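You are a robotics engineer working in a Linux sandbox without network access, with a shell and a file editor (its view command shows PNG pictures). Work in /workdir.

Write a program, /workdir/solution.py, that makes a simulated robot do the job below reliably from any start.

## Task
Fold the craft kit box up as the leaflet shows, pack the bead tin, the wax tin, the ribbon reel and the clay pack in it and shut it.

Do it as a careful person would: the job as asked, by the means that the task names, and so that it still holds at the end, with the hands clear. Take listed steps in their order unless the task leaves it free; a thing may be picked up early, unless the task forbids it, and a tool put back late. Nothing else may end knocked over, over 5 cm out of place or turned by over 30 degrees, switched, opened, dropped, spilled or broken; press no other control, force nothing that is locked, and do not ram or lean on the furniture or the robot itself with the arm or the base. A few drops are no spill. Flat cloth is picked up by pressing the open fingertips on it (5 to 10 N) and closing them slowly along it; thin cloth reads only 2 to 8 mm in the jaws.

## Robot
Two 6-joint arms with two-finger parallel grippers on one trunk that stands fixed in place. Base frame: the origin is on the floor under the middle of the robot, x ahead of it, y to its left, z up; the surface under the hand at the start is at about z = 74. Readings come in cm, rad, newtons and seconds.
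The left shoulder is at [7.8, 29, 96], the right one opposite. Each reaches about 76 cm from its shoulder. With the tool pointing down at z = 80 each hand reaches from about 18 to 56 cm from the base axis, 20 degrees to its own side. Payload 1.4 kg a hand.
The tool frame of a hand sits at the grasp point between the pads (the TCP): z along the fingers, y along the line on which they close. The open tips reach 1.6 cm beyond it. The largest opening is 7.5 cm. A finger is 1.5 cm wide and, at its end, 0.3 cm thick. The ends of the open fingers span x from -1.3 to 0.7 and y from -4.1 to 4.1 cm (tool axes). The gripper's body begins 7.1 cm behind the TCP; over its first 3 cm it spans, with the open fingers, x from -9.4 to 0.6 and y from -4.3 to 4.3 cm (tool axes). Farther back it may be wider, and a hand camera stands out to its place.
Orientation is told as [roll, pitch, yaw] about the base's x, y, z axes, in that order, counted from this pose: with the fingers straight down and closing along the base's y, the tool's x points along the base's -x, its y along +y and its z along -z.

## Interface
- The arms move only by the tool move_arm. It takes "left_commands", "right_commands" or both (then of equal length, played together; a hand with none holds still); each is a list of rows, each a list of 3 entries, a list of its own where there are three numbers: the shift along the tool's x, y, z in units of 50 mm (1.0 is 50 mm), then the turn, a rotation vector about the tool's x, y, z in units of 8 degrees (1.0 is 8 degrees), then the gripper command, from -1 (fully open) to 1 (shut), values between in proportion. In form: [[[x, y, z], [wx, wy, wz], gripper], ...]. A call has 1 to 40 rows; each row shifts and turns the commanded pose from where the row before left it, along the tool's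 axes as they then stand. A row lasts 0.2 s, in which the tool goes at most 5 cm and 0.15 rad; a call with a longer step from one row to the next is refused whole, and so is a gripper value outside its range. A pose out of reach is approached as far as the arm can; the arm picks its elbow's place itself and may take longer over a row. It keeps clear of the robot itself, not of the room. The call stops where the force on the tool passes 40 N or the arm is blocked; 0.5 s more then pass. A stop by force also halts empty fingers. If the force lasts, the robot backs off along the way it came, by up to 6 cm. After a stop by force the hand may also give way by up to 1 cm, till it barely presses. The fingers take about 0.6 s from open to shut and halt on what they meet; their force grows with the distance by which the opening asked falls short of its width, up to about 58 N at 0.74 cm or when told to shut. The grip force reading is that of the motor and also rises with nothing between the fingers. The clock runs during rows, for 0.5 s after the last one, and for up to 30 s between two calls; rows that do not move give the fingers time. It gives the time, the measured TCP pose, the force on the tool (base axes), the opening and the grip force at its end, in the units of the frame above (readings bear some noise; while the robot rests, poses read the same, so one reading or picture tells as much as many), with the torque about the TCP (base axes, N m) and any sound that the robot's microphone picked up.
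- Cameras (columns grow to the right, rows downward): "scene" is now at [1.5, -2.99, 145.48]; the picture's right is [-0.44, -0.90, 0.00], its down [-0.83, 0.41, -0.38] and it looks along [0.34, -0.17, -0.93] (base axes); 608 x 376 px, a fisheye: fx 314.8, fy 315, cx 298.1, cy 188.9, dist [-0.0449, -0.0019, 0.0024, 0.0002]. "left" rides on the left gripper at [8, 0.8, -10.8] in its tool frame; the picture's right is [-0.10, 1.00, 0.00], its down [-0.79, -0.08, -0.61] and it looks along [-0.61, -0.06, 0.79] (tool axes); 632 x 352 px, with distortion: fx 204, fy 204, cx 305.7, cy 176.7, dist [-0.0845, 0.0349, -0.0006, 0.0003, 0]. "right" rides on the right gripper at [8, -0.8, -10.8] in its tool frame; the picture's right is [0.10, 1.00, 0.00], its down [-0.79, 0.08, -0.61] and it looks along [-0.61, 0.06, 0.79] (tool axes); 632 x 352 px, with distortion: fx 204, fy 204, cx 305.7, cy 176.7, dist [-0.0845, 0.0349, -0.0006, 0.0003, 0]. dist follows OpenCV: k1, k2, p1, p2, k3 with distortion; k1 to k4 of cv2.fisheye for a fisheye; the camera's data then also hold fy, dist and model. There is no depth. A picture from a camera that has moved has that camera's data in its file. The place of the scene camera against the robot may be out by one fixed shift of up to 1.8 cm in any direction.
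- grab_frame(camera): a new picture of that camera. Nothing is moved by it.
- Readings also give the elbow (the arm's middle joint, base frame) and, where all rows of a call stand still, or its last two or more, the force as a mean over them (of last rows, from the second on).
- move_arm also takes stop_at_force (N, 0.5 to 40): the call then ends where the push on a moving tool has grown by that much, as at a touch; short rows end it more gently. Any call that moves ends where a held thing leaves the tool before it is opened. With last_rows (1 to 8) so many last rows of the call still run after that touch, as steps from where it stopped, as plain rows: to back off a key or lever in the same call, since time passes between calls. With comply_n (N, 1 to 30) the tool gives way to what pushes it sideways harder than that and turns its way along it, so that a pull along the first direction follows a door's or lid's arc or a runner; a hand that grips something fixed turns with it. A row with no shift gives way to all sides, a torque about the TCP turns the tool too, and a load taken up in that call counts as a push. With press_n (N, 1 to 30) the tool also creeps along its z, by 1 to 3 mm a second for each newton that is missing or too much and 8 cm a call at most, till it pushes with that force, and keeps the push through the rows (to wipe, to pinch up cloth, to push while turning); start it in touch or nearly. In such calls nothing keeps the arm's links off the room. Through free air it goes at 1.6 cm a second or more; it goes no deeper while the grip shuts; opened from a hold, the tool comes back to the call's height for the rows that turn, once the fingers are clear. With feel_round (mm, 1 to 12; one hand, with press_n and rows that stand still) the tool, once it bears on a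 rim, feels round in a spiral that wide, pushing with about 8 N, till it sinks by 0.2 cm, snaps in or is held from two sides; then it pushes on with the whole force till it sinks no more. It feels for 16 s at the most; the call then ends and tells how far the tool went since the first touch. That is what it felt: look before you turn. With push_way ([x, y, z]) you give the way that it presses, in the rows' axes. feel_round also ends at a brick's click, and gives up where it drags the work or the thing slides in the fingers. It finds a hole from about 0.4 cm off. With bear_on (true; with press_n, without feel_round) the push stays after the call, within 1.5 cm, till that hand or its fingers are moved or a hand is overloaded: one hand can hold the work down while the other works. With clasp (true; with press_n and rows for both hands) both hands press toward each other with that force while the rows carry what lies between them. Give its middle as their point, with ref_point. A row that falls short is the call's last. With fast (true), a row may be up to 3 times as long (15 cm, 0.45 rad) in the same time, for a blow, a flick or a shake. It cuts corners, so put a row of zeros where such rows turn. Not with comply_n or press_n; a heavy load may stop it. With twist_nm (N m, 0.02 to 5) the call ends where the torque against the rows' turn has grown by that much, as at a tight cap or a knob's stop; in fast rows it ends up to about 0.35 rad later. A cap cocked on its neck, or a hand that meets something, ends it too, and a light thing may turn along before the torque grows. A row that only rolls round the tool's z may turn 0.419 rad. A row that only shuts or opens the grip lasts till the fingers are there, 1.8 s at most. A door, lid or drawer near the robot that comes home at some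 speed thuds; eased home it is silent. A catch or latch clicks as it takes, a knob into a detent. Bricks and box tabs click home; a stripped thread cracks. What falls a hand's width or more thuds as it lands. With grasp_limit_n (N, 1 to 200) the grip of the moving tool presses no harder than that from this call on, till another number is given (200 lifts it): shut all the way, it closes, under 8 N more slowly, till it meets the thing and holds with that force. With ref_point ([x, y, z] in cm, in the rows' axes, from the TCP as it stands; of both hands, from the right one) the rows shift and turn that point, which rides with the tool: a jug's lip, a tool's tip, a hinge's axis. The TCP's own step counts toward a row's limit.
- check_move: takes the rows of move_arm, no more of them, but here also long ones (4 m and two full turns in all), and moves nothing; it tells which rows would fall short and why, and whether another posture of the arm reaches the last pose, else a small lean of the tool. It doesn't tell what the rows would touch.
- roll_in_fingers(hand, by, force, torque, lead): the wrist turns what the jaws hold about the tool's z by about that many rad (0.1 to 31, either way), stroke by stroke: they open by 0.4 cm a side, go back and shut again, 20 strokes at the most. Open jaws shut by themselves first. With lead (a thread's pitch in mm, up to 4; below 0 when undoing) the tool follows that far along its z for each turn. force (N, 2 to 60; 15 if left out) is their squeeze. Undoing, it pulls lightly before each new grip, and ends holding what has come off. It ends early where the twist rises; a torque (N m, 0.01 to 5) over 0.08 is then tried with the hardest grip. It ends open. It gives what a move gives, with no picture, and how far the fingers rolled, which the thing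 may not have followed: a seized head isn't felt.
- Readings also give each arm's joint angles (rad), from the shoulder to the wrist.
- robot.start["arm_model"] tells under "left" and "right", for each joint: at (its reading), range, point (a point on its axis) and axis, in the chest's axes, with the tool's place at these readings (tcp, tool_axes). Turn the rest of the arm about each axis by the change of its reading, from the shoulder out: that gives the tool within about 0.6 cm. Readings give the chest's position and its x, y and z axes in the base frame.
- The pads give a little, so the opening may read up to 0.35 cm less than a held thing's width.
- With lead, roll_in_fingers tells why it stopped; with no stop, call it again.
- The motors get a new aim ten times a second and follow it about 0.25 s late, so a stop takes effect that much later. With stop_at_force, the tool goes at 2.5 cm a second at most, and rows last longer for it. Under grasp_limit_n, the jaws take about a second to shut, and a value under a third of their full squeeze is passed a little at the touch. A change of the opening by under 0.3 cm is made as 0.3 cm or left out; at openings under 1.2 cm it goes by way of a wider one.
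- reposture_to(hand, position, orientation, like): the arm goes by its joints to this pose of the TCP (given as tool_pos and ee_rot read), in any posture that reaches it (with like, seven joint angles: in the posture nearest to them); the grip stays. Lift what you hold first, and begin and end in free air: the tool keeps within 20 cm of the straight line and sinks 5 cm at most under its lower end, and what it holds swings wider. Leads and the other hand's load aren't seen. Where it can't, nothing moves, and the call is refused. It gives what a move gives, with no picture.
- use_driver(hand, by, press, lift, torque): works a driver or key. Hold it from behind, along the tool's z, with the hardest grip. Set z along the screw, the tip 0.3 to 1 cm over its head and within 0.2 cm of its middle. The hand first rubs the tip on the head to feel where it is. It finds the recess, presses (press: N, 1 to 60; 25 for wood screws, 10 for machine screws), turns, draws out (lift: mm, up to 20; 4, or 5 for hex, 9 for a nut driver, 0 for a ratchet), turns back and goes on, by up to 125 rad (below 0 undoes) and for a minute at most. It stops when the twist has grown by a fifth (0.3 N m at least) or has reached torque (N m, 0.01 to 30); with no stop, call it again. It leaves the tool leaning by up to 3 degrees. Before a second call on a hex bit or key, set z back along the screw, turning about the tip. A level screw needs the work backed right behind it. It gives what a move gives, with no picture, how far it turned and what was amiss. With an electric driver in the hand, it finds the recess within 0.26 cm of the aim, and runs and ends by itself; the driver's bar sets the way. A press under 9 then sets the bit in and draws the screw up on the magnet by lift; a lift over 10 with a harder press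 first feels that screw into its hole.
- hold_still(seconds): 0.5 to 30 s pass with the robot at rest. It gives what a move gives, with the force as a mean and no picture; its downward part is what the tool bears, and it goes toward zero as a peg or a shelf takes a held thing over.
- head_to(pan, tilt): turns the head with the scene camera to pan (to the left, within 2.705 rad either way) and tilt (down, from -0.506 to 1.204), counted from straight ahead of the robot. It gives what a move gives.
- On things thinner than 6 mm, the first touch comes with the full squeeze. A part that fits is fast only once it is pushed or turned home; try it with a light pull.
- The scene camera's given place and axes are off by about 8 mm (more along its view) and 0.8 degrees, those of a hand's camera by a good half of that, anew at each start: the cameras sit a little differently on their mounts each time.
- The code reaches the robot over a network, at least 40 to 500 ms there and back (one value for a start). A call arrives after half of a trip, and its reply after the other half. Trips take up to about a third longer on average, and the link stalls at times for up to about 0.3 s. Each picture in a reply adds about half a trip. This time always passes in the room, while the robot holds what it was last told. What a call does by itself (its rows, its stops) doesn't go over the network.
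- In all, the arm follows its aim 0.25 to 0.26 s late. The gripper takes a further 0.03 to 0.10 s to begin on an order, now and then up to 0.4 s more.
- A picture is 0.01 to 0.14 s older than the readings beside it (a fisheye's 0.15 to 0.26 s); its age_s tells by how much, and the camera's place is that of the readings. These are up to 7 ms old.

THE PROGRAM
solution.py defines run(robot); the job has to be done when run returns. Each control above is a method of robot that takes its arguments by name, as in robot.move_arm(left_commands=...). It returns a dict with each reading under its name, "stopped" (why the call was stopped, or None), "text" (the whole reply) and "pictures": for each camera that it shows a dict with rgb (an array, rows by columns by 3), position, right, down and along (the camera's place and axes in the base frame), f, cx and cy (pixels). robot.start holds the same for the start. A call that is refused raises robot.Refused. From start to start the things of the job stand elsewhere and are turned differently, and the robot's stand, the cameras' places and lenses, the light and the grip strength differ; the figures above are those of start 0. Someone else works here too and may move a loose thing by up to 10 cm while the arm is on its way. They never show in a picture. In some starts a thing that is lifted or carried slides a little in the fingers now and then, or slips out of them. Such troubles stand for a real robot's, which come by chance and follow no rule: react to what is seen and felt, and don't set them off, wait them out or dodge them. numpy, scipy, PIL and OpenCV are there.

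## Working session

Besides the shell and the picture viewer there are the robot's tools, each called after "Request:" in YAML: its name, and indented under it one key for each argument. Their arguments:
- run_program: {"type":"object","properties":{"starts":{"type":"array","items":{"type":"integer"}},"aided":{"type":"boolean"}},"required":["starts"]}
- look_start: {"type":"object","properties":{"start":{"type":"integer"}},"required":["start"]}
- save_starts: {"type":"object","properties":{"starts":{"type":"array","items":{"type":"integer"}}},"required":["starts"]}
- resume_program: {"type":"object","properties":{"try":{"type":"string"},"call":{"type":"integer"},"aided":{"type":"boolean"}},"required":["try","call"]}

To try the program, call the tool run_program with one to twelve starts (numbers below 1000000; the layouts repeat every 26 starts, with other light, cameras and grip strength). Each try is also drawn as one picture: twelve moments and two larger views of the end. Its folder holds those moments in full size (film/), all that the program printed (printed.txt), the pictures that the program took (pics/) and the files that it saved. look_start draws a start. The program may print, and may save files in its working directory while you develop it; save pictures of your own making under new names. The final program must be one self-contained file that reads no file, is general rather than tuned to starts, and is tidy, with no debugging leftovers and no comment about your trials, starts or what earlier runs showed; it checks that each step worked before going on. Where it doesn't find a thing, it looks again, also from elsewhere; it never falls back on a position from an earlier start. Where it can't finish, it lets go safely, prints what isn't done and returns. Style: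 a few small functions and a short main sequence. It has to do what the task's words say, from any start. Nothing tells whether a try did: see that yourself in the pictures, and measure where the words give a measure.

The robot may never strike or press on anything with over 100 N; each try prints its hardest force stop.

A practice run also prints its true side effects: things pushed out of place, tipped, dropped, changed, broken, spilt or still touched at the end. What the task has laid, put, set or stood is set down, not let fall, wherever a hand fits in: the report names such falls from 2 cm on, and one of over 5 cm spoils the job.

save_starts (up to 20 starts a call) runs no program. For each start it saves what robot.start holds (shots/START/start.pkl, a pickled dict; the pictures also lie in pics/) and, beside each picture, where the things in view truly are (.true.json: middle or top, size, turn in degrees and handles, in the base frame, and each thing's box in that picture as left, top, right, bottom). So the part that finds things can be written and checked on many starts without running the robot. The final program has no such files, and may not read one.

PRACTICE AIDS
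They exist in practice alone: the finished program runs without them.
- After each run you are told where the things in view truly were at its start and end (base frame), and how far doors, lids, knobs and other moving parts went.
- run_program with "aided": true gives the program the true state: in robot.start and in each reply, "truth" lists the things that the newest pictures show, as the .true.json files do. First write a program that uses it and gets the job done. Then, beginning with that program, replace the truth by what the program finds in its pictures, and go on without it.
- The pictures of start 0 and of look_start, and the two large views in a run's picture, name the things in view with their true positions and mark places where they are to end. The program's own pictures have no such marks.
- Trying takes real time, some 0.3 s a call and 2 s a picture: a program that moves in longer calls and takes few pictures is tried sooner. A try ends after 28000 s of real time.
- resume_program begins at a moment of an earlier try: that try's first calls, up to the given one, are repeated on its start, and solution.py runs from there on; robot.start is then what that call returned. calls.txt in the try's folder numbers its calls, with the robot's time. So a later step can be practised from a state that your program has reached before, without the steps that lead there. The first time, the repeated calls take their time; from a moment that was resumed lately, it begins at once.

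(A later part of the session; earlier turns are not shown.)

```bash
cd /workdir; ls runs/073_start92 | head -30; tail -60 runs/073_start92/log.txt | cut -c1-220; grep -n "" runs/073_start92/moves.txt | tail -70 | cut -c1-260
```

```text
calls.txt
film
film.png
log.txt
look000s.jpg
look002r.jpg
look003r.jpg
look003s.jpg
look005l.jpg
look007s.jpg
look010r.jpg
look012s.jpg
look015r.jpg
look017s.jpg
look019l.jpg
look020l.jpg
look020s.jpg
look021s.jpg
look023l.jpg
look024l.jpg
look024s.jpg
look025s.jpg
look027s.jpg
look029s.jpg
look031s.jpg
look033s.jpg
moves.txt
pics
printed.txt
seek480s.jpg
   look 0 s True -0.6,-0.1,0.6,0.0 {'T': '81/89', 'I': '96/90'}
   look 2 r True -0.7,-0.1,0.7,0.0 {'T': '81/89', 'I': '97/90'}
   look 3 rs True -0.5,-0.1,0.3,0.0 {'T': '81/89', 'I': '97/90'}
   slide r0 34,1,51 34,3,61 34,3,60
 pick c494 wax tin l5 30.0,4.2 True w4.1 dz0.3 F4
   look 5 l True -0.8,-0.1,0.0,0.0 {'T': '81/89', 'I': '96/90'}
   close True -2.1,-2.9
 lay c503 wax tin l0 -2.00,-3.25 h-165 True dz0.1 F7
   look 7 s True -0.6,-0.1,0.3,0.0 {'T': '81/89'}
   lies wax  True -1.1,-2.5 -1.2,-2.4,1.2
 pick c511 bead tin r10 45.0,4.8 True w4.7 dz-0.1 F4
   look 10 r True -0.7,-0.2,-0.1,0.0 {'T': '82/89', 'I': '96/90'}
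   close True 4.1,3.1
 lay c520 bead tin r2 3.70,3.25 h-0 True dz0.2 F3
   look 12 s True -0.6,-0.1,0.4,0.0 {'T': '82/89'}
   lies bead True 3.4,3.3 3.5,3.3,1.2
 pick c528 clay pack r18 45.0,3.8 True w3.8 dz0.0 F4
   look 15 r True -0.6,-0.1,0.0,0.0 {'T': '82/89'}
   close True 5.1,-3.5
 lay c537 clay pack r10 3.70,-3.25 h-0 True dz0.4 F2
   look 17 s True -0.6,-0.1,0.3,0.0 {'T': '82/89'}
   lies clay True 4.4,-3.7 4.4,-3.6,1.2
   look 19 l True -0.7,-0.1,-0.0,0.0 {'T': '82/89'}
   look 20 ls True -0.5,-0.1,1.0,0.0 {'T': '82/89'}
   slide l0 34,3,60 31,24,50 32,23,49
 draw c550 [59.1  0.6 59.6] [-2.  1.  0.] true 62.1,-1.4,74.5 y58
   look 21 s True -0.6,-0.1,0.4,0.0 {'T': '82/89'}
   slide l0 32,23,48 31,24,38 32,24,39
 draw c563 [59.   0.6 56.8] [-1.9  1.   0. ] true 62.1,-1.4,74.5 y58
 draw c568 [59.   0.6 57.4] [-1.9  1.1  0. ] true 62.1,-1.4,74.5 y58
 draw c573 [58.7  0.5 56.2] [-1.9  1.   0. ] true 62.1,-1.4,74.5 y58
 draw c578 [59.1  0.6 58.5] [-1.9  1.1 -0. ] true 62.1,-1.4,74.5 y58
 draw c583 [59.   0.5 56.8] [-2.  1.  0.] true 62.2,-1.4,74.5 y58
FAILED the ribbon reel is out of reach
last [32.3 23.7 y38] F89 T89 I90 B25 L-2 tk57 LS90 lfe90 lbe89 lw95 RS89 rfe90 rbe85 rw96
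end real 1467
3:484 r rows 9 t1197.0 at 40.6,-3.0,76.4 miss -0.2,0.1,-0.0 lead -0.1,-0.1,-0.4 1 deg want 0,0,0 F -2,-2,1 w0.2/0.0 g60 [34.8 3.2 y60 t4] 
4:485 r rows 9 t1199.8 at 41.0,-3.1,82.1 miss -0.2,0.2,-0.3 lead 0.4,-0.1,1.6 2 deg want 0,0,0 F -0,-0,-1 w3.0/3.0 g0 [34.7 3.1 y60] B24
5:488 r rows 12 t1204.2 at 28.2,-28.0,98.2 miss -0.8,-0.0,0.2 lead -0.0,-0.2,-0.0 1 deg want 0,0,0 F 1,1,1 w3.0/3.0 g0 [34.7 3.1 y60] L-2
6:489 l rows 14 t1207.8 at 52.7,-2.7,85.8 miss -0.2,-0.4,0.2 lead 0.6,-0.1,-0.6 1 deg want 0,0,0 F -2,2,-1 w7.5/7.5 g0 [34.7 3.1 y60] 
7:491 l rows 6 t1210.4 at 53.9,-3.2,78.8 miss -0.3,-0.2,0.3 lead 0.6,-0.2,-0.8 1 deg want 0,0,0 F -2,1,0 w7.5/7.5 g0 [34.7 3.1 y60] 
8:492 l rows 2 t1211.6 at 54.2,-3.4,77.5 miss -0.3,-0.3,0.4 lead 0.7,-0.0,-0.8 1 deg want 0,0,0 F -3,2,-0 w7.5/7.5 g0 [34.7 3.1 y60] 
9:493 l rows 6 t1213.6 at 55.3,-3.1,74.8 miss 0.0,-0.1,0.7 lead -0.3,0.6,-2.4 2 deg want 0,0,-2 F -4,2,4 w7.5/7.5 g0 [34.7 3.1 y60] 
10:494 l rows 5 t1217.7 at 55.6,-3.5,74.9 miss 0.3,-0.5,0.7 lead -0.6,0.9,-2.4 3 deg want 0,0,-2 F -2,1,3 w4.1/0.0 g14 [34.7 3.1 y60] 
11:495 l rows 4 t1219.4 at 53.6,-2.6,77.3 miss -0.5,0.5,-1.2 lead 0.0,-0.2,1.7 1 deg want 0,0,0 F 1,-1,-0 w4.1/0.0 g15 [34.7 3.1 y60] 
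12:496 l rows 30 t1226.3 at 34.2,2.2,78.4 miss -0.7,0.5,-0.4 lead -0.1,-0.3,-0.7 1 deg want 0,0,0 F 0,0,1 w4.1/0.0 g14 [34.7 3.1 y60] 
13:498 l rows 2 t1228.0 at 36.1,-0.5,78.2 miss 0.4,-0.1,0.1 lead -0.3,-0.2,-0.5 1 deg want 0,0,0 F -2,2,1 w4.1/0.0 g14 [34.7 3.1 y60] 
14:499 l rows 1 t1229.0 at 35.7,-0.2,77.1 miss -0.0,0.2,-0.0 lead -0.3,-0.2,-0.8 1 deg want 0,0,0 F 1,1,1 w4.1/0.0 g14 [34.7 3.1 y60] 
15:500 l rows 6 t1231.0 at 35.3,-0.1,74.6 miss -0.5,0.4,0.1 lead -0.6,0.3,-1.6 2 deg want 0,0,-2 F -1,2,7 w4.1/0.0 g14 [34.7 3.1 y60] 
16:501 l rows 3 t1232.4 at 35.2,-0.2,74.7 miss -0.5,0.4,0.1 lead -0.3,-0.0,-1.2 1 deg want 0,0,0 F -1,2,4 w5.1/5.1 g0 [34.8 3.1 y60] 
17:502 l rows 6 t1234.4 at 35.8,-0.6,82.7 miss 0.1,-0.1,0.2 lead 0.0,-0.3,1.0 1 deg want 0,0,0 F 0,0,-1 w5.1/5.1 g0 [34.8 3.1 y60] 
18:504 l rows 26 t1240.9 at 28.8,27.9,98.1 miss -0.2,-0.1,0.1 lead -0.6,0.3,-0.0 1 deg want 0,0,0 F 2,-0,-0 w5.1/5.1 g0 [34.8 3.1 y60] 
19:506 r rows 13 t1246.0 at 54.2,2.4,86.9 miss -0.4,0.2,-0.1 lead 0.9,0.2,-0.3 1 deg want 0,0,0 F -2,-2,0 w7.5/7.5 g0 [34.8 3.1 y60] 
20:508 r rows 8 t1248.9 at 58.1,4.2,78.0 miss -0.6,-0.0,-0.4 lead 0.2,-0.4,-1.2 1 deg want 0,0,0 F -0,-1,-0 w7.5/7.5 g0 [34.8 3.1 y60] 
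21:509 r rows 2 t1250.1 at 58.9,4.5,77.1 miss -0.2,0.0,0.2 lead 0.6,0.1,-0.5 1 deg want 0,0,0 F -3,-1,1 w7.5/7.5 g0 [34.8 3.1 y60] 
22:510 r rows 6 t1252.1 at 59.9,4.8,74.3 miss -0.1,-0.0,0.1 lead -0.4,-0.6,-2.2 2 deg want 0,0,-2 F -3,-2,4 w7.5/7.5 g0 [34.8 3.1 y60] 
23:511 r rows 5 t1255.8 at 60.0,5.1,74.2 miss 0.0,0.3,0.1 lead -0.6,-0.9,-2.2 3 deg want 0,0,-2 F -3,-1,3 w4.7/0.0 g7 [34.8 3.1 y60] 
24:512 r rows 4 t1257.4 at 58.2,3.9,77.6 miss -0.4,-0.2,-0.8 lead 0.0,-0.2,1.1 1 deg want 0,0,0 F 2,1,0 w4.7/0.0 g8 [34.8 3.1 y60] 
25:513 r rows 13 t1260.8 at 33.0,4.6,78.3 miss -0.8,-0.3,-0.4 lead 0.2,-0.1,-0.7 2 deg want 0,0,0 F 0,0,-0 w4.7/0.0 g7 [34.8 3.1 y60] 
26:515 r rows 3 t1262.8 at 32.8,7.7,77.8 miss -0.3,-0.0,-0.2 lead 0.4,0.3,-0.2 1 deg want 0,0,0 F -1,-1,-1 w4.7/0.0 g8 [34.8 3.1 y60] 
27:516 r rows 1 t1263.8 at 32.9,7.8,76.9 miss -0.2,0.0,-0.2 lead 0.2,0.1,-0.5 1 deg want 0,0,0 F -0,-1,0 w4.7/0.0 g8 [34.8 3.1 y60] 
28:517 r rows 5 t1265.7 at 33.1,7.7,74.6 miss -0.3,-0.0,-0.0 lead -0.4,-0.9,-1.6 2 deg want 0,0,-2 F -1,0,3 w4.7/0.0 g7 [34.8 3.1 y60] 
29:518 r rows 3 t1267.1 at 33.2,7.9,74.7 miss -0.2,0.2,0.1 lead -0.1,-0.5,-1.1 1 deg want 0,0,0 F -0,1,2 w5.7/5.7 g0 [34.8 3.1 y60] 
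30:519 r rows 6 t1269.1 at 33.3,7.9,82.5 miss -0.0,0.2,-0.0 lead 0.3,0.2,1.3 1 deg want 0,0,0 F -0,-0,-1 w5.7/5.7 g0 [34.8 3.1 y60] 
31:521 r rows 15 t1273.4 at 29.1,-28.2,98.2 miss 0.1,-0.2,0.2 lead -0.1,-0.0,0.7 2 deg want 0,0,0 F 0,-1,-1 w5.7/5.7 g0 [34.8 3.1 y60] 
32:523 r rows 13 t1278.4 at 60.3,-13.5,86.8 miss 0.2,-0.2,-0.2 lead 0.3,0.7,-0.2 2 deg want 0,0,0 F -4,-1,-1 w7.5/7.5 g0 [34.8 3.1 y60] 
33:525 r rows 8 t1281.3 at 61.4,-9.5,78.0 miss -0.6,-0.2,-0.3 lead -0.1,0.5,-1.1 2 deg want 0,0,0 F 0,2,0 w7.5/7.5 g0 [34.8 3.1 y60] 
34:526 r rows 2 t1282.5 at 62.1,-9.1,77.0 miss -0.0,-0.2,0.0 lead 0.3,0.7,-0.4 1 deg want 0,0,0 F -4,-2,0 w7.5/7.5 g0 [34.8 3.1 y60] 
35:527 r rows 6 t1284.6 at 62.5,-8.2,74.4 miss -0.2,-0.3,0.1 lead -0.5,0.2,-1.9 2 deg want 0,0,-2 F -4,-1,4 w7.5/7.5 g0 [34.8 3.1 y60] 
36:528 r rows 5 t1288.8 at 63.0,-8.1,74.3 miss 0.3,-0.2,0.0 lead -0.9,0.1,-1.9 2 deg want 0,0,-2 F -2,-2,2 w3.8/0.0 g9 [34.8 3.1 y60] 
37:529 r rows 4 t1290.4 at 61.5,-9.7,77.4 miss -0.4,-0.4,-1.0 lead -0.1,0.1,1.5 2 deg want 0,0,0 F 2,1,-1 w3.8/0.0 g10 [34.8 3.1 y60] 
38:530 r rows 14 t1294.1 at 34.8,3.0,78.1 miss -1.3,-0.7,-0.6 lead 0.7,0.2,-0.6 1 deg want 0,0,0 F 0,-0,-1 w3.8/0.0 g10 [34.8 3.1 y60] 
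39:532 r rows 3 t1296.1 at 38.6,4.0,77.9 miss -0.2,-0.6,-0.2 lead 0.3,0.5,-0.4 1 deg want 0,0,0 F -0,-1,0 w3.8/0.0 g10 [34.8 3.1 y60] 
40:533 r rows 1 t1297.0 at 38.5,3.9,76.8 miss -0.4,-0.7,-0.3 lead 0.5,0.6,-0.4 1 deg want 0,0,0 F 0,1,-1 w3.8/0.0 g9 [34.8 3.1 y60] 
41:534 r rows 6 t1299.6 at 39.2,5.0,74.9 miss -0.1,-0.3,0.1 lead -0.5,-0.4,-1.6 2 deg want 0,0,-2 F -0,-1,2 w3.8/0.0 g6 [34.8 3.1 y60] 
42:535 r rows 3 t1301.0 at 39.3,5.1,74.8 miss 0.1,-0.2,0.0 lead -0.1,0.1,-0.8 1 deg want 0,0,0 F 0,0,1 w4.8/4.8 g0 [34.8 3.1 y60] 
43:536 r rows 6 t1303.0 at 39.5,5.2,82.6 miss 0.3,-0.1,0.1 lead 0.1,0.4,1.3 1 deg want 0,0,0 F 0,0,-1 w4.8/4.8 g0 [34.8 3.1 y60] 
44:538 r rows 14 t1307.1 at 28.6,-28.1,98.2 miss -0.4,-0.1,0.2 lead -0.4,-0.1,-0.1 1 deg want 0,0,0 F 1,-1,-0 w4.8/4.8 g0 [34.8 3.1 y60] 
45:540 l rows 18 t1313.0 at 43.3,0.0,82.5 miss 0.3,-0.3,0.0 lead 0.1,-0.2,-0.6 1 deg want 0,0,0 F -2,2,-0 w4.1/4.0 g0 [34.8 3.1 y60] 
46:542 l rows 9 t1316.8 at 42.9,0.2,76.5 miss 0.1,-0.1,0.1 lead -0.1,-0.1,-1.0 1 deg want 0,0,0 F 0,0,2 w0.2/0.0 g59 [34.7 3.2 y59 t3] B22
47:543 l rows 17 t1321.0 at 39.6,19.2,76.5 miss 0.5,-0.6,0.0 lead -0.4,1.0,0.3 1 deg want 0,0,0 F 1,-1,0 w0.2/0.0 g60 [32.3 23.2 y49] B24
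48:544 l rows 9 t1323.8 at 39.5,19.6,82.4 miss 0.0,0.0,-0.0 lead 0.4,0.1,1.1 1 deg want 0,0,0 F -1,0,0 w3.0/3.0 g0 [32.3 23.3 y48] 
49:547 l rows 13 t1328.4 at 28.7,28.0,98.0 miss -0.3,0.0,-0.0 lead -0.6,-0.0,0.1 1 deg want 0,0,0 F 0,0,0 w3.0/3.0 g0 [32.3 23.3 y48] 
50:548 l rows 13 t1332.0 at 54.6,2.0,83.6 miss -0.1,-0.1,0.0 lead 0.6,-0.2,-0.5 1 deg want 0,0,0 F -2,2,0 w7.5/7.5 g0 [32.3 23.3 y48] 
51:550 l rows 29 t1339.0 at 51.0,4.2,80.1 miss -0.1,-0.1,-0.5 lead 0.5,-0.1,1.9 2 deg want 0,0,0 F -0,-0,-0 w0.0/0.0 g46 [32.3 23.3 y48] 
52:551 l rows 17 t1343.3 at 28.7,28.1,98.0 miss -0.3,0.1,-0.0 lead -0.5,-0.0,0.1 1 deg want 0,0,0 F 1,-0,1 w0.0/0.0 g46 [32.3 23.3 y48] 
53:553 l rows 13 t1348.5 at 40.0,18.7,82.3 miss 0.3,-0.1,-0.2 lead 0.5,-0.1,-0.3 1 deg want 0,0,0 F -1,0,-0 w4.0/4.0 g0 [32.3 23.3 y48] 
54:555 l rows 9 t1352.3 at 39.5,18.8,76.3 miss -0.1,-0.0,-0.1 lead -0.5,0.2,-0.9 1 deg want 0,0,0 F 1,0,5 w0.2/0.0 g60 [32.3 23.5 y48 t3] B22
55:556 l rows 9 t1354.9 at 38.5,17.9,76.4 miss 0.5,-0.4,-0.0 lead -0.4,0.5,0.3 3 deg want 0,0,0 F 3,0,1 w0.2/0.0 g60 [32.2 23.7 y39] B25
56:557 l rows 9 t1357.7 at 38.5,18.1,82.4 miss 0.1,0.2,-0.0 lead 0.3,-0.3,1.1 1 deg want 0,0,0 F 0,1,-1 w3.0/3.0 g0 [32.3 23.7 y38] 
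57:560 l rows 11 t1361.9 at 28.7,27.9,98.2 miss -0.3,-0.1,0.2 lead -0.5,0.1,-0.0 1 deg want 0,0,0 F 1,-0,0 w3.0/3.0 g0 [32.3 23.7 y38] 
58:561 l rows 13 t1365.7 at 54.7,1.6,83.7 miss -0.1,-0.5,0.1 lead 0.5,0.2,-0.6 1 deg want 0,0,0 F -1,1,0 w7.5/7.5 g0 [32.3 23.7 y38] 
59:563 l rows 29 t1372.8 at 51.0,4.9,79.9 miss -0.2,0.0,-0.6 lead 0.6,-0.1,2.0 2 deg want 0,0,0 F -1,-0,-0 w0.0/0.0 g46 [32.3 23.7 y38] 
60:564 l rows 16 t1376.8 at 28.6,27.6,98.2 miss -0.4,-0.4,0.2 lead -0.4,0.3,-0.1 1 deg want 0,0,0 F 1,-0,1 w0.0/0.0 g46 [32.3 23.7 y38] 
61:566 l rows 13 t1381.6 at 54.4,1.7,83.5 miss -0.3,-0.5,-0.1 lead 0.7,0.1,-0.4 1 deg want 0,0,0 F -1,1,-0 w7.5/7.5 g0 [32.3 23.7 y38] 
62:568 l rows 29 t1388.6 at 51.1,4.9,80.1 miss -0.1,0.0,-0.5 lead 0.5,-0.2,1.9 2 deg want 0,0,0 F 0,1,-1 w0.0/0.0 g46 [32.3 23.7 y38] 
63:569 l rows 16 t1392.6 at 28.7,27.9,98.1 miss -0.3,-0.1,0.1 lead -0.6,0.0,0.0 1 deg want 0,0,0 F 0,-0,0 w0.0/0.0 g46 [32.3 23.7 y38] 
64:571 l rows 13 t1397.4 at 54.6,1.8,83.5 miss -0.1,-0.4,-0.1 lead 0.6,-0.1,-0.4 1 deg want 0,0,0 F -3,1,-0 w7.5/7.5 g0 [32.3 23.7 y38] 
65:573 l rows 29 t1404.5 at 50.9,4.9,79.8 miss -0.1,-0.0,-0.7 lead 0.5,-0.1,2.1 2 deg want 0,0,0 F 1,0,-2 w0.0/0.0 g46 [32.3 23.7 y38] 
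66:574 l rows 16 t1408.5 at 28.7,28.1,98.0 miss -0.3,0.1,0.0 lead -0.5,-0.2,0.1 1 deg want 0,0,0 F 1,-1,1 w0.0/0.0 g46 [32.3 23.7 y38] 
67:576 l rows 13 t1413.5 at 54.6,2.3,83.7 miss -0.1,0.0,0.1 lead 0.5,-0.4,-0.5 1 deg want 0,0,0 F -3,1,0 w7.5/7.5 g0 [32.3 23.7 y38] 
68:578 l rows 29 t1420.6 at 51.0,4.3,80.0 miss -0.1,-0.1,-0.5 lead 0.5,-0.2,1.9 2 deg want 0,0,0 F -0,1,-1 w0.0/0.0 g42 [32.3 23.7 y38] 
69:579 l rows 17 t1424.8 at 28.9,27.7,98.1 miss -0.1,-0.3,0.1 lead -0.7,0.2,0.0 1 deg want 0,0,0 F 1,-1,1 w0.0/0.0 g42 [32.3 23.7 y38] 
70:581 l rows 13 t1429.8 at 54.5,1.8,83.7 miss -0.2,-0.3,0.1 lead 0.6,-0.2,-0.5 1 deg want 0,0,0 F -2,0,0 w7.5/7.5 g0 [32.3 23.7 y38] 
71:583 l rows 29 t1436.9 at 51.4,4.8,80.0 miss 0.1,-0.0,-0.6 lead 0.3,-0.1,2.0 2 deg want 0,0,0 F -0,0,-0 w0.0/0.0 g42 [32.3 23.7 y38] 
72:584 l rows 17 t1441.1 at 28.5,28.0,98.1 miss -0.5,-0.0,0.1 lead -0.4,-0.1,0.0 1 deg want 0,0,0 F 2,0,1 w0.0/0.0 g42 [32.3 23.7 y38] 
```

```bash
cd /workdir; cat dev/p4_planning.py
```

```text
# ---------------------------------------------------------------- the room and the planner

# How far each point of the box's rim may lie beyond the table's edge.
OVERHANG = 2.5 + np.maximum(-7.65 - EDGES[0][::SPARSE, 0], 0)
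# The lower rim of a supply in the jaws, from their ends, and places round the box where it can be lifted over the wall.
LOAD = turn(2, np.arange(0, 360, 45)) @ vec(2.9, 0, -0.5)
GATES = [(u, v, 4.3) for u, v in across([(-14, 4), (-2, 14.5), (-1, 18.5)])]


def square(half, z):
    return np.array([(s * half, t * half, z) for s, t in ((1, 1), (1, -1), (-1, -1), (-1, 1))])


def put(place, points):
    return points @ turn(2, place[2]).T + vec(*place[:2], 0)


def within(place, points):
    return (points - vec(*place[:2], TABLE)) @ turn(2, place[2])


def around(place, span, turns):
    return place[:, None] + np.outer((span, span, turns), (-1, 1))


def find_tray(view, ranges=((25, 75), (-42, 20), (0, 89))):
    """The tray is a grey square with the brighter and yellower table all round it."""
    ring = lambda half: np.array([a + (b - a) * t for a, b in zip(square(half, TABLE + 0.5), np.roll(square(half, TABLE + 0.5), 1, 0))
                                  for t in np.arange(0, 1, 0.2)])
    light = np.log(cv2.GaussianBlur(view.rgb, (0, 0), 0.7) + 25) @ np.float32([3, 0, -1])
    size = int(31 * view.picture['f'] / np.linalg.norm(view.eye - vec(*np.mean(ranges, 1)[:2], TABLE))) | 1
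    dark = np.minimum(cv2.morphologyEx(light, cv2.MORPH_BLACKHAT, np.ones((size, size))), 1) - 0.5
    place, contrast = locate([(view, dark * view.unhidden())], ring(9.3), ring(11.7), ranges, (1.5, 1.5, 9))
    return place if contrast > 0.45 else None


def find_leaflet(views, blank):
    """The leaflet leans back and bears rows of pink drawings."""
    face = lambda spots: np.array([(0.45 * up - 9.65, left, TABLE + 0.89 * up) for left, up in spots])
    drawings = [*product((-15.6, -5.2, 5.2, 15.6), (14.5, 23)), *product((-12, -9, 9, 12), (4, 7))]
    paper = [*product((-20.3, -10.4, 0, 10.4, 20.3), (14.5, 23)), *product((-19, -4, 0, 4, 19), (3, 8)), *product((-15.6, -5.2, 5.2, 15.6), (10.2, 19))]
    layers = [(view, np.maximum(view.pinkness(white=-1), -0.5) * view.unhidden(blank.rim())) for view in views]
    beside = lambda poses: (np.abs((blank.rim()[::2] - poses[:, None]) @ turn(2, poses[:, 2]))[..., :2] > (8, 19.5)).any(-1).all(-1)
    place, contrast = locate(layers, face(drawings), face(paper), [(5, 70), (40, 70), (-30, 70)], (2, 2, 5), beside)
    return place if contrast > 0.3 else None


def find_table(view, blank):
    """How far the bright table is seen to go from the blank towards the robot."""
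    points = blank.origin + turn(2, np.arange(100, 281, 5))[:, None, :, 0] * np.arange(8, 40, 0.5)[:, None]
    light, seen = view.sample(points, view.maps[..., 1]), view.clear(points.reshape(-1, 3)).reshape(len(points), -1)
    bright = (light > np.percentile(light[seen], 50) - 0.33) & seen
    return points[np.arange(len(points)), np.maximum(np.cumprod(bright, 1).sum(1) - 4, 0)]


class Room:
    """What the hands and the box have to keep clear of, and the part of the table that is sure to be there."""

    def __init__(self, tray, leaflet, table):
        self.tray, self.leaflet, self.heap = tray, leaflet, 2.2
        corners = put(tray, square(10.5, 0))
        known = np.vstack([corners, put(leaflet, square(1, 0) * (9.6, 21, 0)), table])
        hull = ConvexHull(np.vstack([known, known + turn(2, leaflet[2]) @ vec(20, 0, 0)])[:, :2])
        self.table, self.wall = hull.equations, min(corners[:, 1].min() - 3, -39)

    def gaps(self, points):
        """How far points are from the robot's mount, the leaflet, the wall and the tray."""
        x, y, z = np.moveaxis(points, -1, 0)
        mount = np.hypot(np.maximum(x - MOUNT[0], 0), np.maximum(np.abs(z - MOUNT[1] + 4) - 4, 0)) - 2.2
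        a, b, c = np.moveaxis(within(self.leaflet, points), -1, 0)
        leaflet = np.max([0.89 * (-9.65 - a) + 0.45 * c, a - 11, np.abs(b) - 21, c - 26.5], 0) - 2.5
        a, b, c = np.moveaxis(np.abs(within(self.tray, points)), -1, 0)
        supplies = np.max([a - 10.5, b - 10.5, c - self.heap], 0) - 1
        return np.array([mount, leaflet, y - self.wall, supplies])

    def clearance(self, points, tray=True):
        return self.gaps(points)[:3 + tray].min(0)

    def crowding(self, rim, allowed=0):
        """How much too near a box with this rim is to any of them."""
        return np.maximum(-np.moveaxis(self.gaps(rim).min(-1), 0, -1) - allowed, 0).max(-1)

    def strain(self, rim):
        """How badly a box with this rim is placed: too near to something, or far over the table's edge."""
        beyond = (rim[..., :2] @ self.table[:, :2].T + self.table[:, 2]).max(-1)
        return 1.5 * self.crowding(rim) + np.where(rim[..., 2] < TABLE + 1, beyond - OVERHANG, 0).max(-1, initial=0)


def carried(way, box, goal):
    return way._replace(at=goal.world(box.local(way.at)), R=goal.R @ box.R.T @ way.R, force=goal.R @ box.R.T @ way.force)


class Plan(namedtuple('Plan', 'cost arm ways notes balls')):
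    """One hand's ways for a box at the origin."""

    def at(self, box):
        return [carried(way, Box(0, 0, 0), Box(box.x, box.y, box.yaw)) for way in self.ways]

    def crowded(self, balls=None):
        """The plan made dearer for coming near to the other arm, which has these balls or else waits."""
        cost = self.waiting()[0] if balls is None else 15 * max(2.5 - apart(self.balls, balls), 0)
        return self._replace(cost=self.cost + cost)

    def waiting(self):
        """What it costs for the other hand to wait at home or high above it, and the better of these."""
        other = self.arm.rig.other(self.arm)
        return min(((cost + 15 * max(gap - apart(self.balls, arm_balls(other.side, other.solve(way), OPEN)), 0), way)
                    for cost, gap, way in ((0, 5, other.home), (5, 3, lifted(other.home, 38)))), key=lambda option: option[0])


def cheapest(plans):
    return min(plans, key=lambda plan: plan.cost)


class Moves:
    """The alternatives for one hand's part in a step: (cost, ways, notes) for a box at the origin.

    avoid tells how far points are from what the hand must not touch; abreast ways are played along with the other hand's."""

    def __init__(self, options, avoid=None, tray=True, sides=(1, -1), abreast=False):
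        costs, self.ways, self.notes = zip(*options)
        self.at, self.R, self.off, self.width, self.force = (np.array([[way[i] for way in ways] for ways in self.ways]) for i in range(5))
        balls = hand_balls(self.at - apply(self.R, self.off), self.R, self.width)
        low = (balls[..., 2] - HAND[:, 3] - TABLE)[..., HAND[:, 3] > 0.9].min((1, 2))
        self.costs, self.tray, self.sides, self.abreast = costs + 15 * np.maximum(1.5 - low, 0), tray, sides, abreast
        if avoid:
            self.costs += 30 * np.maximum(0.5 - (avoid(balls) - HAND[:, 3]).min((1, 2)), 0)

    def reach(self, arm, places, ways=slice(None)):
        """The joint angles and aims for each place of the box and each alternative, and the cost with the joints' ranges."""
        R, shift = turn(2, places[:, 2])[:, None, None], places[:, None, None] * (1, 1, 0)
        at, R, off, force = apply(R, self.at[:, ways]) + shift, R @ self.R[:, ways], self.off[:, ways], apply(R, self.force[:, ways])
        q, aim = loaded(arm.side, at, R, off, force) if self.force.any() else [inverse(arm.side, at - apply(R, off), R)] * 2
        spare, stretched = np.minimum(slack(q), slack(aim)).min(2), np.maximum(0.85 - q[..., 2].min(2), 0)
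        cramped = np.interp(spare, (-0.035, -0.03, 0.02, 0.2), (1000, 130, 36, 0))
        return q, aim, self.costs + cramped + 50 * stretched + arm.distrust(q) + 1000 * (arm.side not in self.sides)

    def estimate(self, arm, places):
        """Roughly the least cost at each of many places, going only by how the shoulder sees the box."""
        x, y = (places[:, :2] - (6, 30 * arm.side)).T
        seen, index = np.unique(np.round([np.hypot(x, y) / 3, (places[:, 2] - np.degrees(np.arctan2(y, x))) / 15]), axis=1, return_inverse=True)
        ahead = np.stack([6 + 3 * seen[0], np.full_like(seen[0], 30 * arm.side), 15 * seen[1]], -1)
        return np.concatenate([self.reach(arm, part, slice(1, None, 2))[2].min(1) for part in np.array_split(ahead, 8) if len(part)])[index.ravel()]

    def plans(self, arm, boxes, room, count=6):
        """The best few for an arm in this room, if the box is at any of these places."""
        q, aim, costs = self.reach(arm, np.array([(box.x, box.y, box.yaw) for box in boxes]))
        likely = np.argsort(costs.max(0))[:10 * count]
        balls = arm_balls(arm.side, np.concatenate([aim, q])[:, likely], self.width[likely])
        lead = np.linalg.norm(balls[:len(boxes), ..., FINGER_BALL, :] - balls[len(boxes):, ..., FINGER_BALL, :], axis=-1).max((0, 2))
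        costs = costs.max(0)[likely] + 20 * np.maximum((RADII - room.clearance(balls, self.tray)).max((0, 2, 3)), 0) + 10 * np.maximum(lead - LEAD, 0)
        return [Plan(costs[i], arm, self.ways[likely[i]], self.notes[likely[i]], balls[:, i]) for i in np.argsort(costs)[:count]]

    def best(self, arms, boxes, room):
        return cheapest(plan.crowded() for arm in arms for plan in self.plans(arm, boxes, room))


def share_out(rig, room, box, parts, helper=None):
    """The cheapest plans for one hand's parts of a step, after that for the other hand's help if any, and their cost."""
    options = []
    for arm in rig.arms:
        ranked = [part.plans(arm, [box], room) for part in parts]
        for aid in helper.plans(rig.other(arm), [box], room) if helper else [None]:
            beside = aid and (aid.balls if helper.abreast else aid.balls[:, -1:])
            plans = [aid] * bool(aid) + [cheapest(plan.crowded(beside) for plan in choice) for choice in ranked]
            options.append((sum(plan.cost for plan in plans), plans))
    return min(options, key=lambda option: option[0])


def blend(a, b, t):
    return a.moved(a.x + (b.x - a.x) * t, a.y + (b.y - a.y) * t, a.yaw + (b.yaw - a.yaw) * t)


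def upright(box):
    return [s for s, side in SIDES.items() if box.angles[side] > 60]


def rims(box, places):
    """The box's rim at each of these places."""
    return box.moved().rim() @ turn(2, -places[..., 2]) + places[..., None, :] * (1, 1, 0)


def places(room, box, shapes=()):
    """Places to which the box could be slid, and what that costs; shapes are what it is to be folded into there."""
    turns = np.arange(-180, 181, 10) if upright(box) else np.zeros(1)
    grid = np.array(list(product(np.arange(19, 59, 3.0), np.arange(-9, 34, 3.0), box.yaw + turns)))
    now, allowed = vec(box.x, box.y, box.yaw), np.maximum(-room.gaps(box.rim()).min(-1), 0)
    costs = np.linalg.norm((grid - now) * (0.25, 0.25, 0.08), axis=1)
    costs += 6 + 99 * (costs < 0.6) + np.maximum(np.abs(grid[:, 2] - box.yaw) - 100, 0) / 8
    for t, shape in [(1, shape) for shape in (box, *shapes)] + [(t, box) for t in np.arange(0.1, 0.9, 0.11)]:
        rim = rims(shape, now + (grid - now) * t)
        costs += 20 * (room.strain(rim) if t == 1 else room.crowding(rim, allowed))
        grid, costs = grid[costs < 60], costs[costs < 60]
    return grid, costs


def pose(pitch=0, roll=0, yaw=0, heading=0):
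    """The turn of a tool that points down, is spun by yaw, then rolled and pitched forward along a heading."""
    return turn(2, heading) @ turn(1, -pitch) @ turn(0, roll) @ turn(2, yaw)


def lifted(way, z):
    return way._replace(at=vec(*way.at[:2], max(way.at[2], TABLE + z)), force=np.zeros(3))


def raised(way, rise):
    return way._replace(at=way.at + rise * Z)


def wall_grip(box, s, u, pitch, flip, roll, push, tilts):
    """Ways from above a side wall to a pinch on it, on through the tilts that the box may then be given, and to pushing it down."""
    R, leaning = turn(0, -s * roll) @ pose(pitch, yaw=flip), box.folded(**{SIDES[s]: 90 - roll})
    top, at = box.on(SIDES[s], u, s * 13.45), leaning.on(SIDES[s], u, s * 10.95)
    return [box.way(top + 3.5 * R[:, 2], R, 4), box.way(top - R[:, 2], R, 4), box.way(at, R, 3),
            *(box.folded(tilt).way(at, R, 0) for tilt in (box.tilt, *tilts)), box.way(at, R, 0, (0, 0, -push))]


def wall_grips(box, sides, spots=(-2, 2), rolls=(5,), push=0, courses=((0, ()),), shapes=(), pitches=range(-45, 46, 15)):
    """courses are (cost, tilts); the hand keeps clear of the rest of the box, also of these shapes that it is folded into meanwhile."""
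    options = [(cost + abs(pitch) / 10 + abs(roll - 5) / 5, wall_grip(box, s, u, pitch, flip, roll, push, tilts), (s, 87 - roll, tilts))
               for s, u, flip, pitch, roll, (cost, tilts) in product(sides, spots, (0, 180), pitches, rolls, courses)]
    ears = [panel for panel in PANELS if 'ear' in panel and box.angles[panel] > 30]
    panels = [panel for panel in PANELS if 'side' not in panel and 'ear' not in panel]
    gaps = lambda shape, balls: np.minimum(shape.distance(balls, panels), shape.distance(balls, ears) - 0.5 * (shape is box))
    return Moves(options, lambda balls: np.hstack([gaps(box, balls[:, :4])] + [gaps(shape, balls[:, -1:]) - 0.8 for shape in shapes]))


def handles(box):
    """Ways to get hold of the box in order to slide it: pinching a side that stands, or else pressing on the flat blank."""
    if upright(box):
        return wall_grips(box, upright(box))
    return Moves([(pitch / 10, [box.way(vec(u, 0, z), pose(pitch, heading=heading), 6, (0, 0, -push)) for z, push in ((8, 0), (1.2, 0), (0.3, 9))], None)
                  for u, heading, pitch in product((-2.5, 2.5, 18), range(-180, 180, 20), (0, 15, 30))])


class Job:
    """The robot with what it knows of the box and the room."""

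    def __init__(self, robot):
        self.rig = Rig(robot)
        self.sight, self.overfolds = Sight(self.rig), Counter()
        self.room = self.first_view = self.posture = None

    @property
    def box(self):
        return self.sight.box

    def survey(self):
        """Finds the blank, the tray and the leaflet."""
        self.rig.call('head_to', pan=0.8, tilt=1.0)
        views = [self.sight.view('left'), self.sight.view('scene')]
        for pan, out in ((0.15, 28), (0.3, 22), (0.0, 31)):
            for arm in self.rig.arms:
                arm.anchor()
                arm.go(lifted(arm.way, 20), arm.home._replace(at=vec(29, out * arm.side, TABLE + 24)), step=3)
            self.rig.call('head_to', pan=pan, tilt=1.1)
            scene = self.sight.view('scene')
            views.append(self.sight.view('left'))
            if self.sight.update([scene, views[-1]]) and (tray := find_tray(scene)) is not None:
                views = [view.correct(self.sight.errors[CAMERAS[view.camera]]) for view in views + [scene]]
                if (leaflet := find_leaflet(views, self.box)) is not None:
                    self.room, self.first_view = Room(tray, leaflet, find_table(scene, self.box)), scene
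                    return
        raise Failed('the blank, the tray or the leaflet was not found')

    def look(self, *arms, scene=True):
        """Brings the belief up to date; without scene, the hands' cameras will do if they find the box as expected."""
        hands = [self.sight.view(arm.name) for arm in arms or self.busy()]
        if (scene or not self.sight.update(hands)) and not self.sight.update(hands + [self.sight.view('scene')]):
            raise Halted('the box is not seen')

    def busy(self):
        return [arm for arm in self.rig.arms if np.linalg.norm(arm.way.at - arm.home.at) > 2]

    def withdraw(self):
        """Lets go and takes the hands up and away; if they are in each other's way, to the side first."""
        for aside in (0, 3, 5, 8):
            for arm in self.busy():
                arm.anchor()
            for arm in sorted(self.busy(), key=Arm.width, reverse=True):
                with suppress(Halted):
                    arm.grip(OPEN if arm.width() > 0.7 else 4)
                    arm.go(lifted(arm.way._replace(at=arm.way.at + vec(0, aside * arm.side, 0)), 12), step=2)
            for arm in self.busy():
                with suppress(Halted):
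                    self.park(arm)

    def blame(self):
        """Makes the next plans keep away from the posture last used."""
        if self.posture:
            arm, q = self.posture
            arm.failures.append(q)
            self.posture = None

    def complete(self, what, done, work, tries):
        """Works and looks till the box is as it should be."""
        for _ in range(tries):
            try:
                if self.sight.guesses != ({},):
                    self.look()
                if done():
                    return
                before = self.box
                work()
                self.look()
                if all(abs(self.box.angles[panel] - before.angles[panel]) < 6 for panel in PANELS):
                    self.blame()
            except Halted:
                self.blame()
                self.withdraw()
                self.sight.expect(guesses=(*self.sight.guesses, *self.box.rests()), place=1.5)
        if self.sight.guesses != ({},) or not done():
            raise Failed(what)

    def travel(self, arm, goal, laden=False):
        """Takes a hand to a way by its joints, as low over the box and the room as is safe.

        A load is kept near the table up to the box, and lifted only over its wall."""
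        start, fixed = arm.here(goal), self.rig.other(arm).balls()[:, None]
        back = goal._replace(at=vec(30, 20 * arm.side, TABLE), R=pose(10, heading=-20 * arm.side) @ DOWN)
        routes = [[lifted(way, z) for way in (start, *[back] * detour, goal)] for z in (0, 9, 13, 18, 24) for detour in range(1 + (z > 9))]
        for spot, z in product(GATES * laden, (7.2, 9.5)):
            gate = goal._replace(at=self.box.world(spot))
            if slack(arm.solve(gate)) > 0.1:
                low = [way._replace(at=vec(*way.at[:2], gate.at[2])) for way in arm.ways(arm.path([start, gate], 0.25), goal)]
                routes.append([*low, lifted(gate, z), lifted(goal, z)])

        def risk(q):
            balls = arm_balls(arm.side, q, max(goal.width, arm.way.width)) + arm.shift
            near = np.maximum(RADII - np.minimum(self.room.clearance(balls), self.box.distance(balls) - 1.2 - laden), 0).max(1)
            if laden:
                load = np.array([way.at for way in arm.ways(q, goal)])[:, None] + LOAD
                near += 3 * np.maximum(1.3 - np.minimum(self.room.clearance(load) + 1, self.box.distance(load)), 0).max(1)
                near += 0.1 * (load[:, 0, 2] > TABLE + 5)
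            return near.sum() + max(2.5 - apart(balls, fixed), 0) * 10 + 0.03 * len(q)

        arm.go(*arm.ways(min((arm.path([start, *route, goal]) for route in routes), key=risk), goal), step=4.5)

    def park(self, *arms):
        for arm in sorted(arms, key=lambda arm: -np.linalg.norm((arm.way.at - arm.home.at)[:2])):
            if arm in self.busy():
                self.travel(arm, arm.home._replace(width=arm.way.width))

    def make_way(self, plan):
        """Takes the other hand to where it waits, unless it is there or higher."""
        other, way = self.rig.other(plan.arm), plan.waiting()[1]
        if np.linalg.norm(other.way.at - lifted(way, other.way.at[2] - TABLE).at) > 2:
            self.travel(other, way._replace(width=other.way.width))

    def approach(self, plan, alone=True, laden=False):
        """Brings a hand to its plan's first way and looks at the box from there; gives the ways for where the box is."""
        if alone:
            self.make_way(plan)
        self.posture = plan.arm, plan.arm.solve(plan.at(self.box)[1])
        for _ in range(3):
            before = self.box
            self.travel(plan.arm, plan.at(before)[0], laden)
            self.sight.expect(place=0.15)
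            self.look(plan.arm, scene=False)
            if np.abs(self.box.rim() - before.rim()).max() < 2.5:
                break
        return plan.at(self.box)

    def take(self, plan):
        """Gets hold of the box; a side that is pinched comes to stand as the jaws do."""
        *ways, last = self.approach(plan)
        plan.arm.go(*ways[:4], step=1.5, still=2 * (last.width == 0), grasp_limit_n=200)
        if last.width == 0:
            s, angle, _ = plan.notes
            if self.box.angles['front'] < 80:
                self.sight.expect(self.box.folded(**{SIDES[s]: angle}), **{SIDES[s]: 5})
            if plan.arm.width() > 1.5:
                raise Halted('the pinch has missed')
        if last.force.any():
            plan.arm.go(last)

    def let_go(self, arm):
        free = arm.way._replace(force=np.zeros(3))
        opened = free._replace(width=np.clip(arm.width() + 2, 3, OPEN))
        arm.go(free, opened, opened, opened, opened._replace(at=free.at - 6 * free.R[:, 2]), step=1.5)

    def slide(self, plan, goal):
        self.take(plan)
        start, held = self.box, plan.arm.way
        drag = 0.5 * np.linalg.norm(held.force) * unit(goal.origin - start.origin)
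        self.sight.expect(goal, place=1.5)
        plan.arm.go(*(carried(held, start, blend(start, goal, t))._replace(force=held.force + drag) for t in np.linspace(0, 1, 9)), step=1.3)
        self.let_go(plan.arm)
        self.look()

    def first_slide(self, grips, goal):
        """What it costs to take the box to a place with one grip or else two, and the first grip with the place that it leads to."""
        stops = [blend(self.box, goal, t) for t in (0, 0.25, 0.5, 0.75, 1)]
        grip = grips.best(self.rig.arms, stops[::2], self.room)
        if grip.cost < 60:
            return grip.cost / 2, grip, goal
        first, second = (grips.best(self.rig.arms, part, self.room) for part in (stops[:3], stops[2:]))
        return min((grip.cost / 2, grip, goal), (20 + (first.cost + second.cost) / 2, first, stops[2]), key=lambda option: option[0])

    def better_place(self, least, parts, helper, shapes, toll):
        """A grip and a place to slide the box to, such that the slide and the step together cost less than this."""
        box, grips, move = self.box, handles(self.box.moved()), None
        grid, costs = places(self.room, box, shapes)
        costs += toll(grid)
        hopes = costs + np.min([sum(part.estimate(arm, grid) for part in parts) + (helper.estimate(self.rig.other(arm), grid) if helper else 0)
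                                for arm in self.rig.arms], 0) if len(grid) else costs
        for _ in range(50):
            if not len(grid) or hopes.min() > least - 2:
                break
            i = hopes.argmin()
            goal = box.moved(*grid[i])
            cost = costs[i] + share_out(self.rig, self.room, goal, parts, helper)[0]
            if cost < least:
                effort, *first = self.first_slide(grips, goal)
                cost += effort
                if cost < least:
                    least, move = cost, first
            hopes += 0.5 * np.clip(cost - hopes[i], 0, 40) * np.exp(-np.sum(((grid - grid[i]) / (5, 5, 15)) ** 2, 1))
            hopes[i] = np.inf
        return move

    def arrange(self, *parts, helper=None, shapes=(), toll=lambda places: 0, content=8):
        """Slides the box to where these parts of a step are done best, if that is worth while; gives their plans."""
        floor = sum(part.costs.min() for part in parts + (helper,) * bool(helper))
        for attempt in range(4):
            box = self.box
            cost, plans = share_out(self.rig, self.room, box, parts, helper)
            place = vec(box.x, box.y, box.yaw)
            cost += toll(place) + 20 * max([self.room.strain(rims(shape, place)) for shape in shapes], default=0)
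            least = cost - 8 * attempt
            if attempt == 3 or least < floor + content or not (move := self.better_place(least, parts, helper, shapes, toll)):
                break
            self.slide(*move)
        if cost > 180:
            raise Failed('no place was found where the hands can reach the box')
        return plans
```

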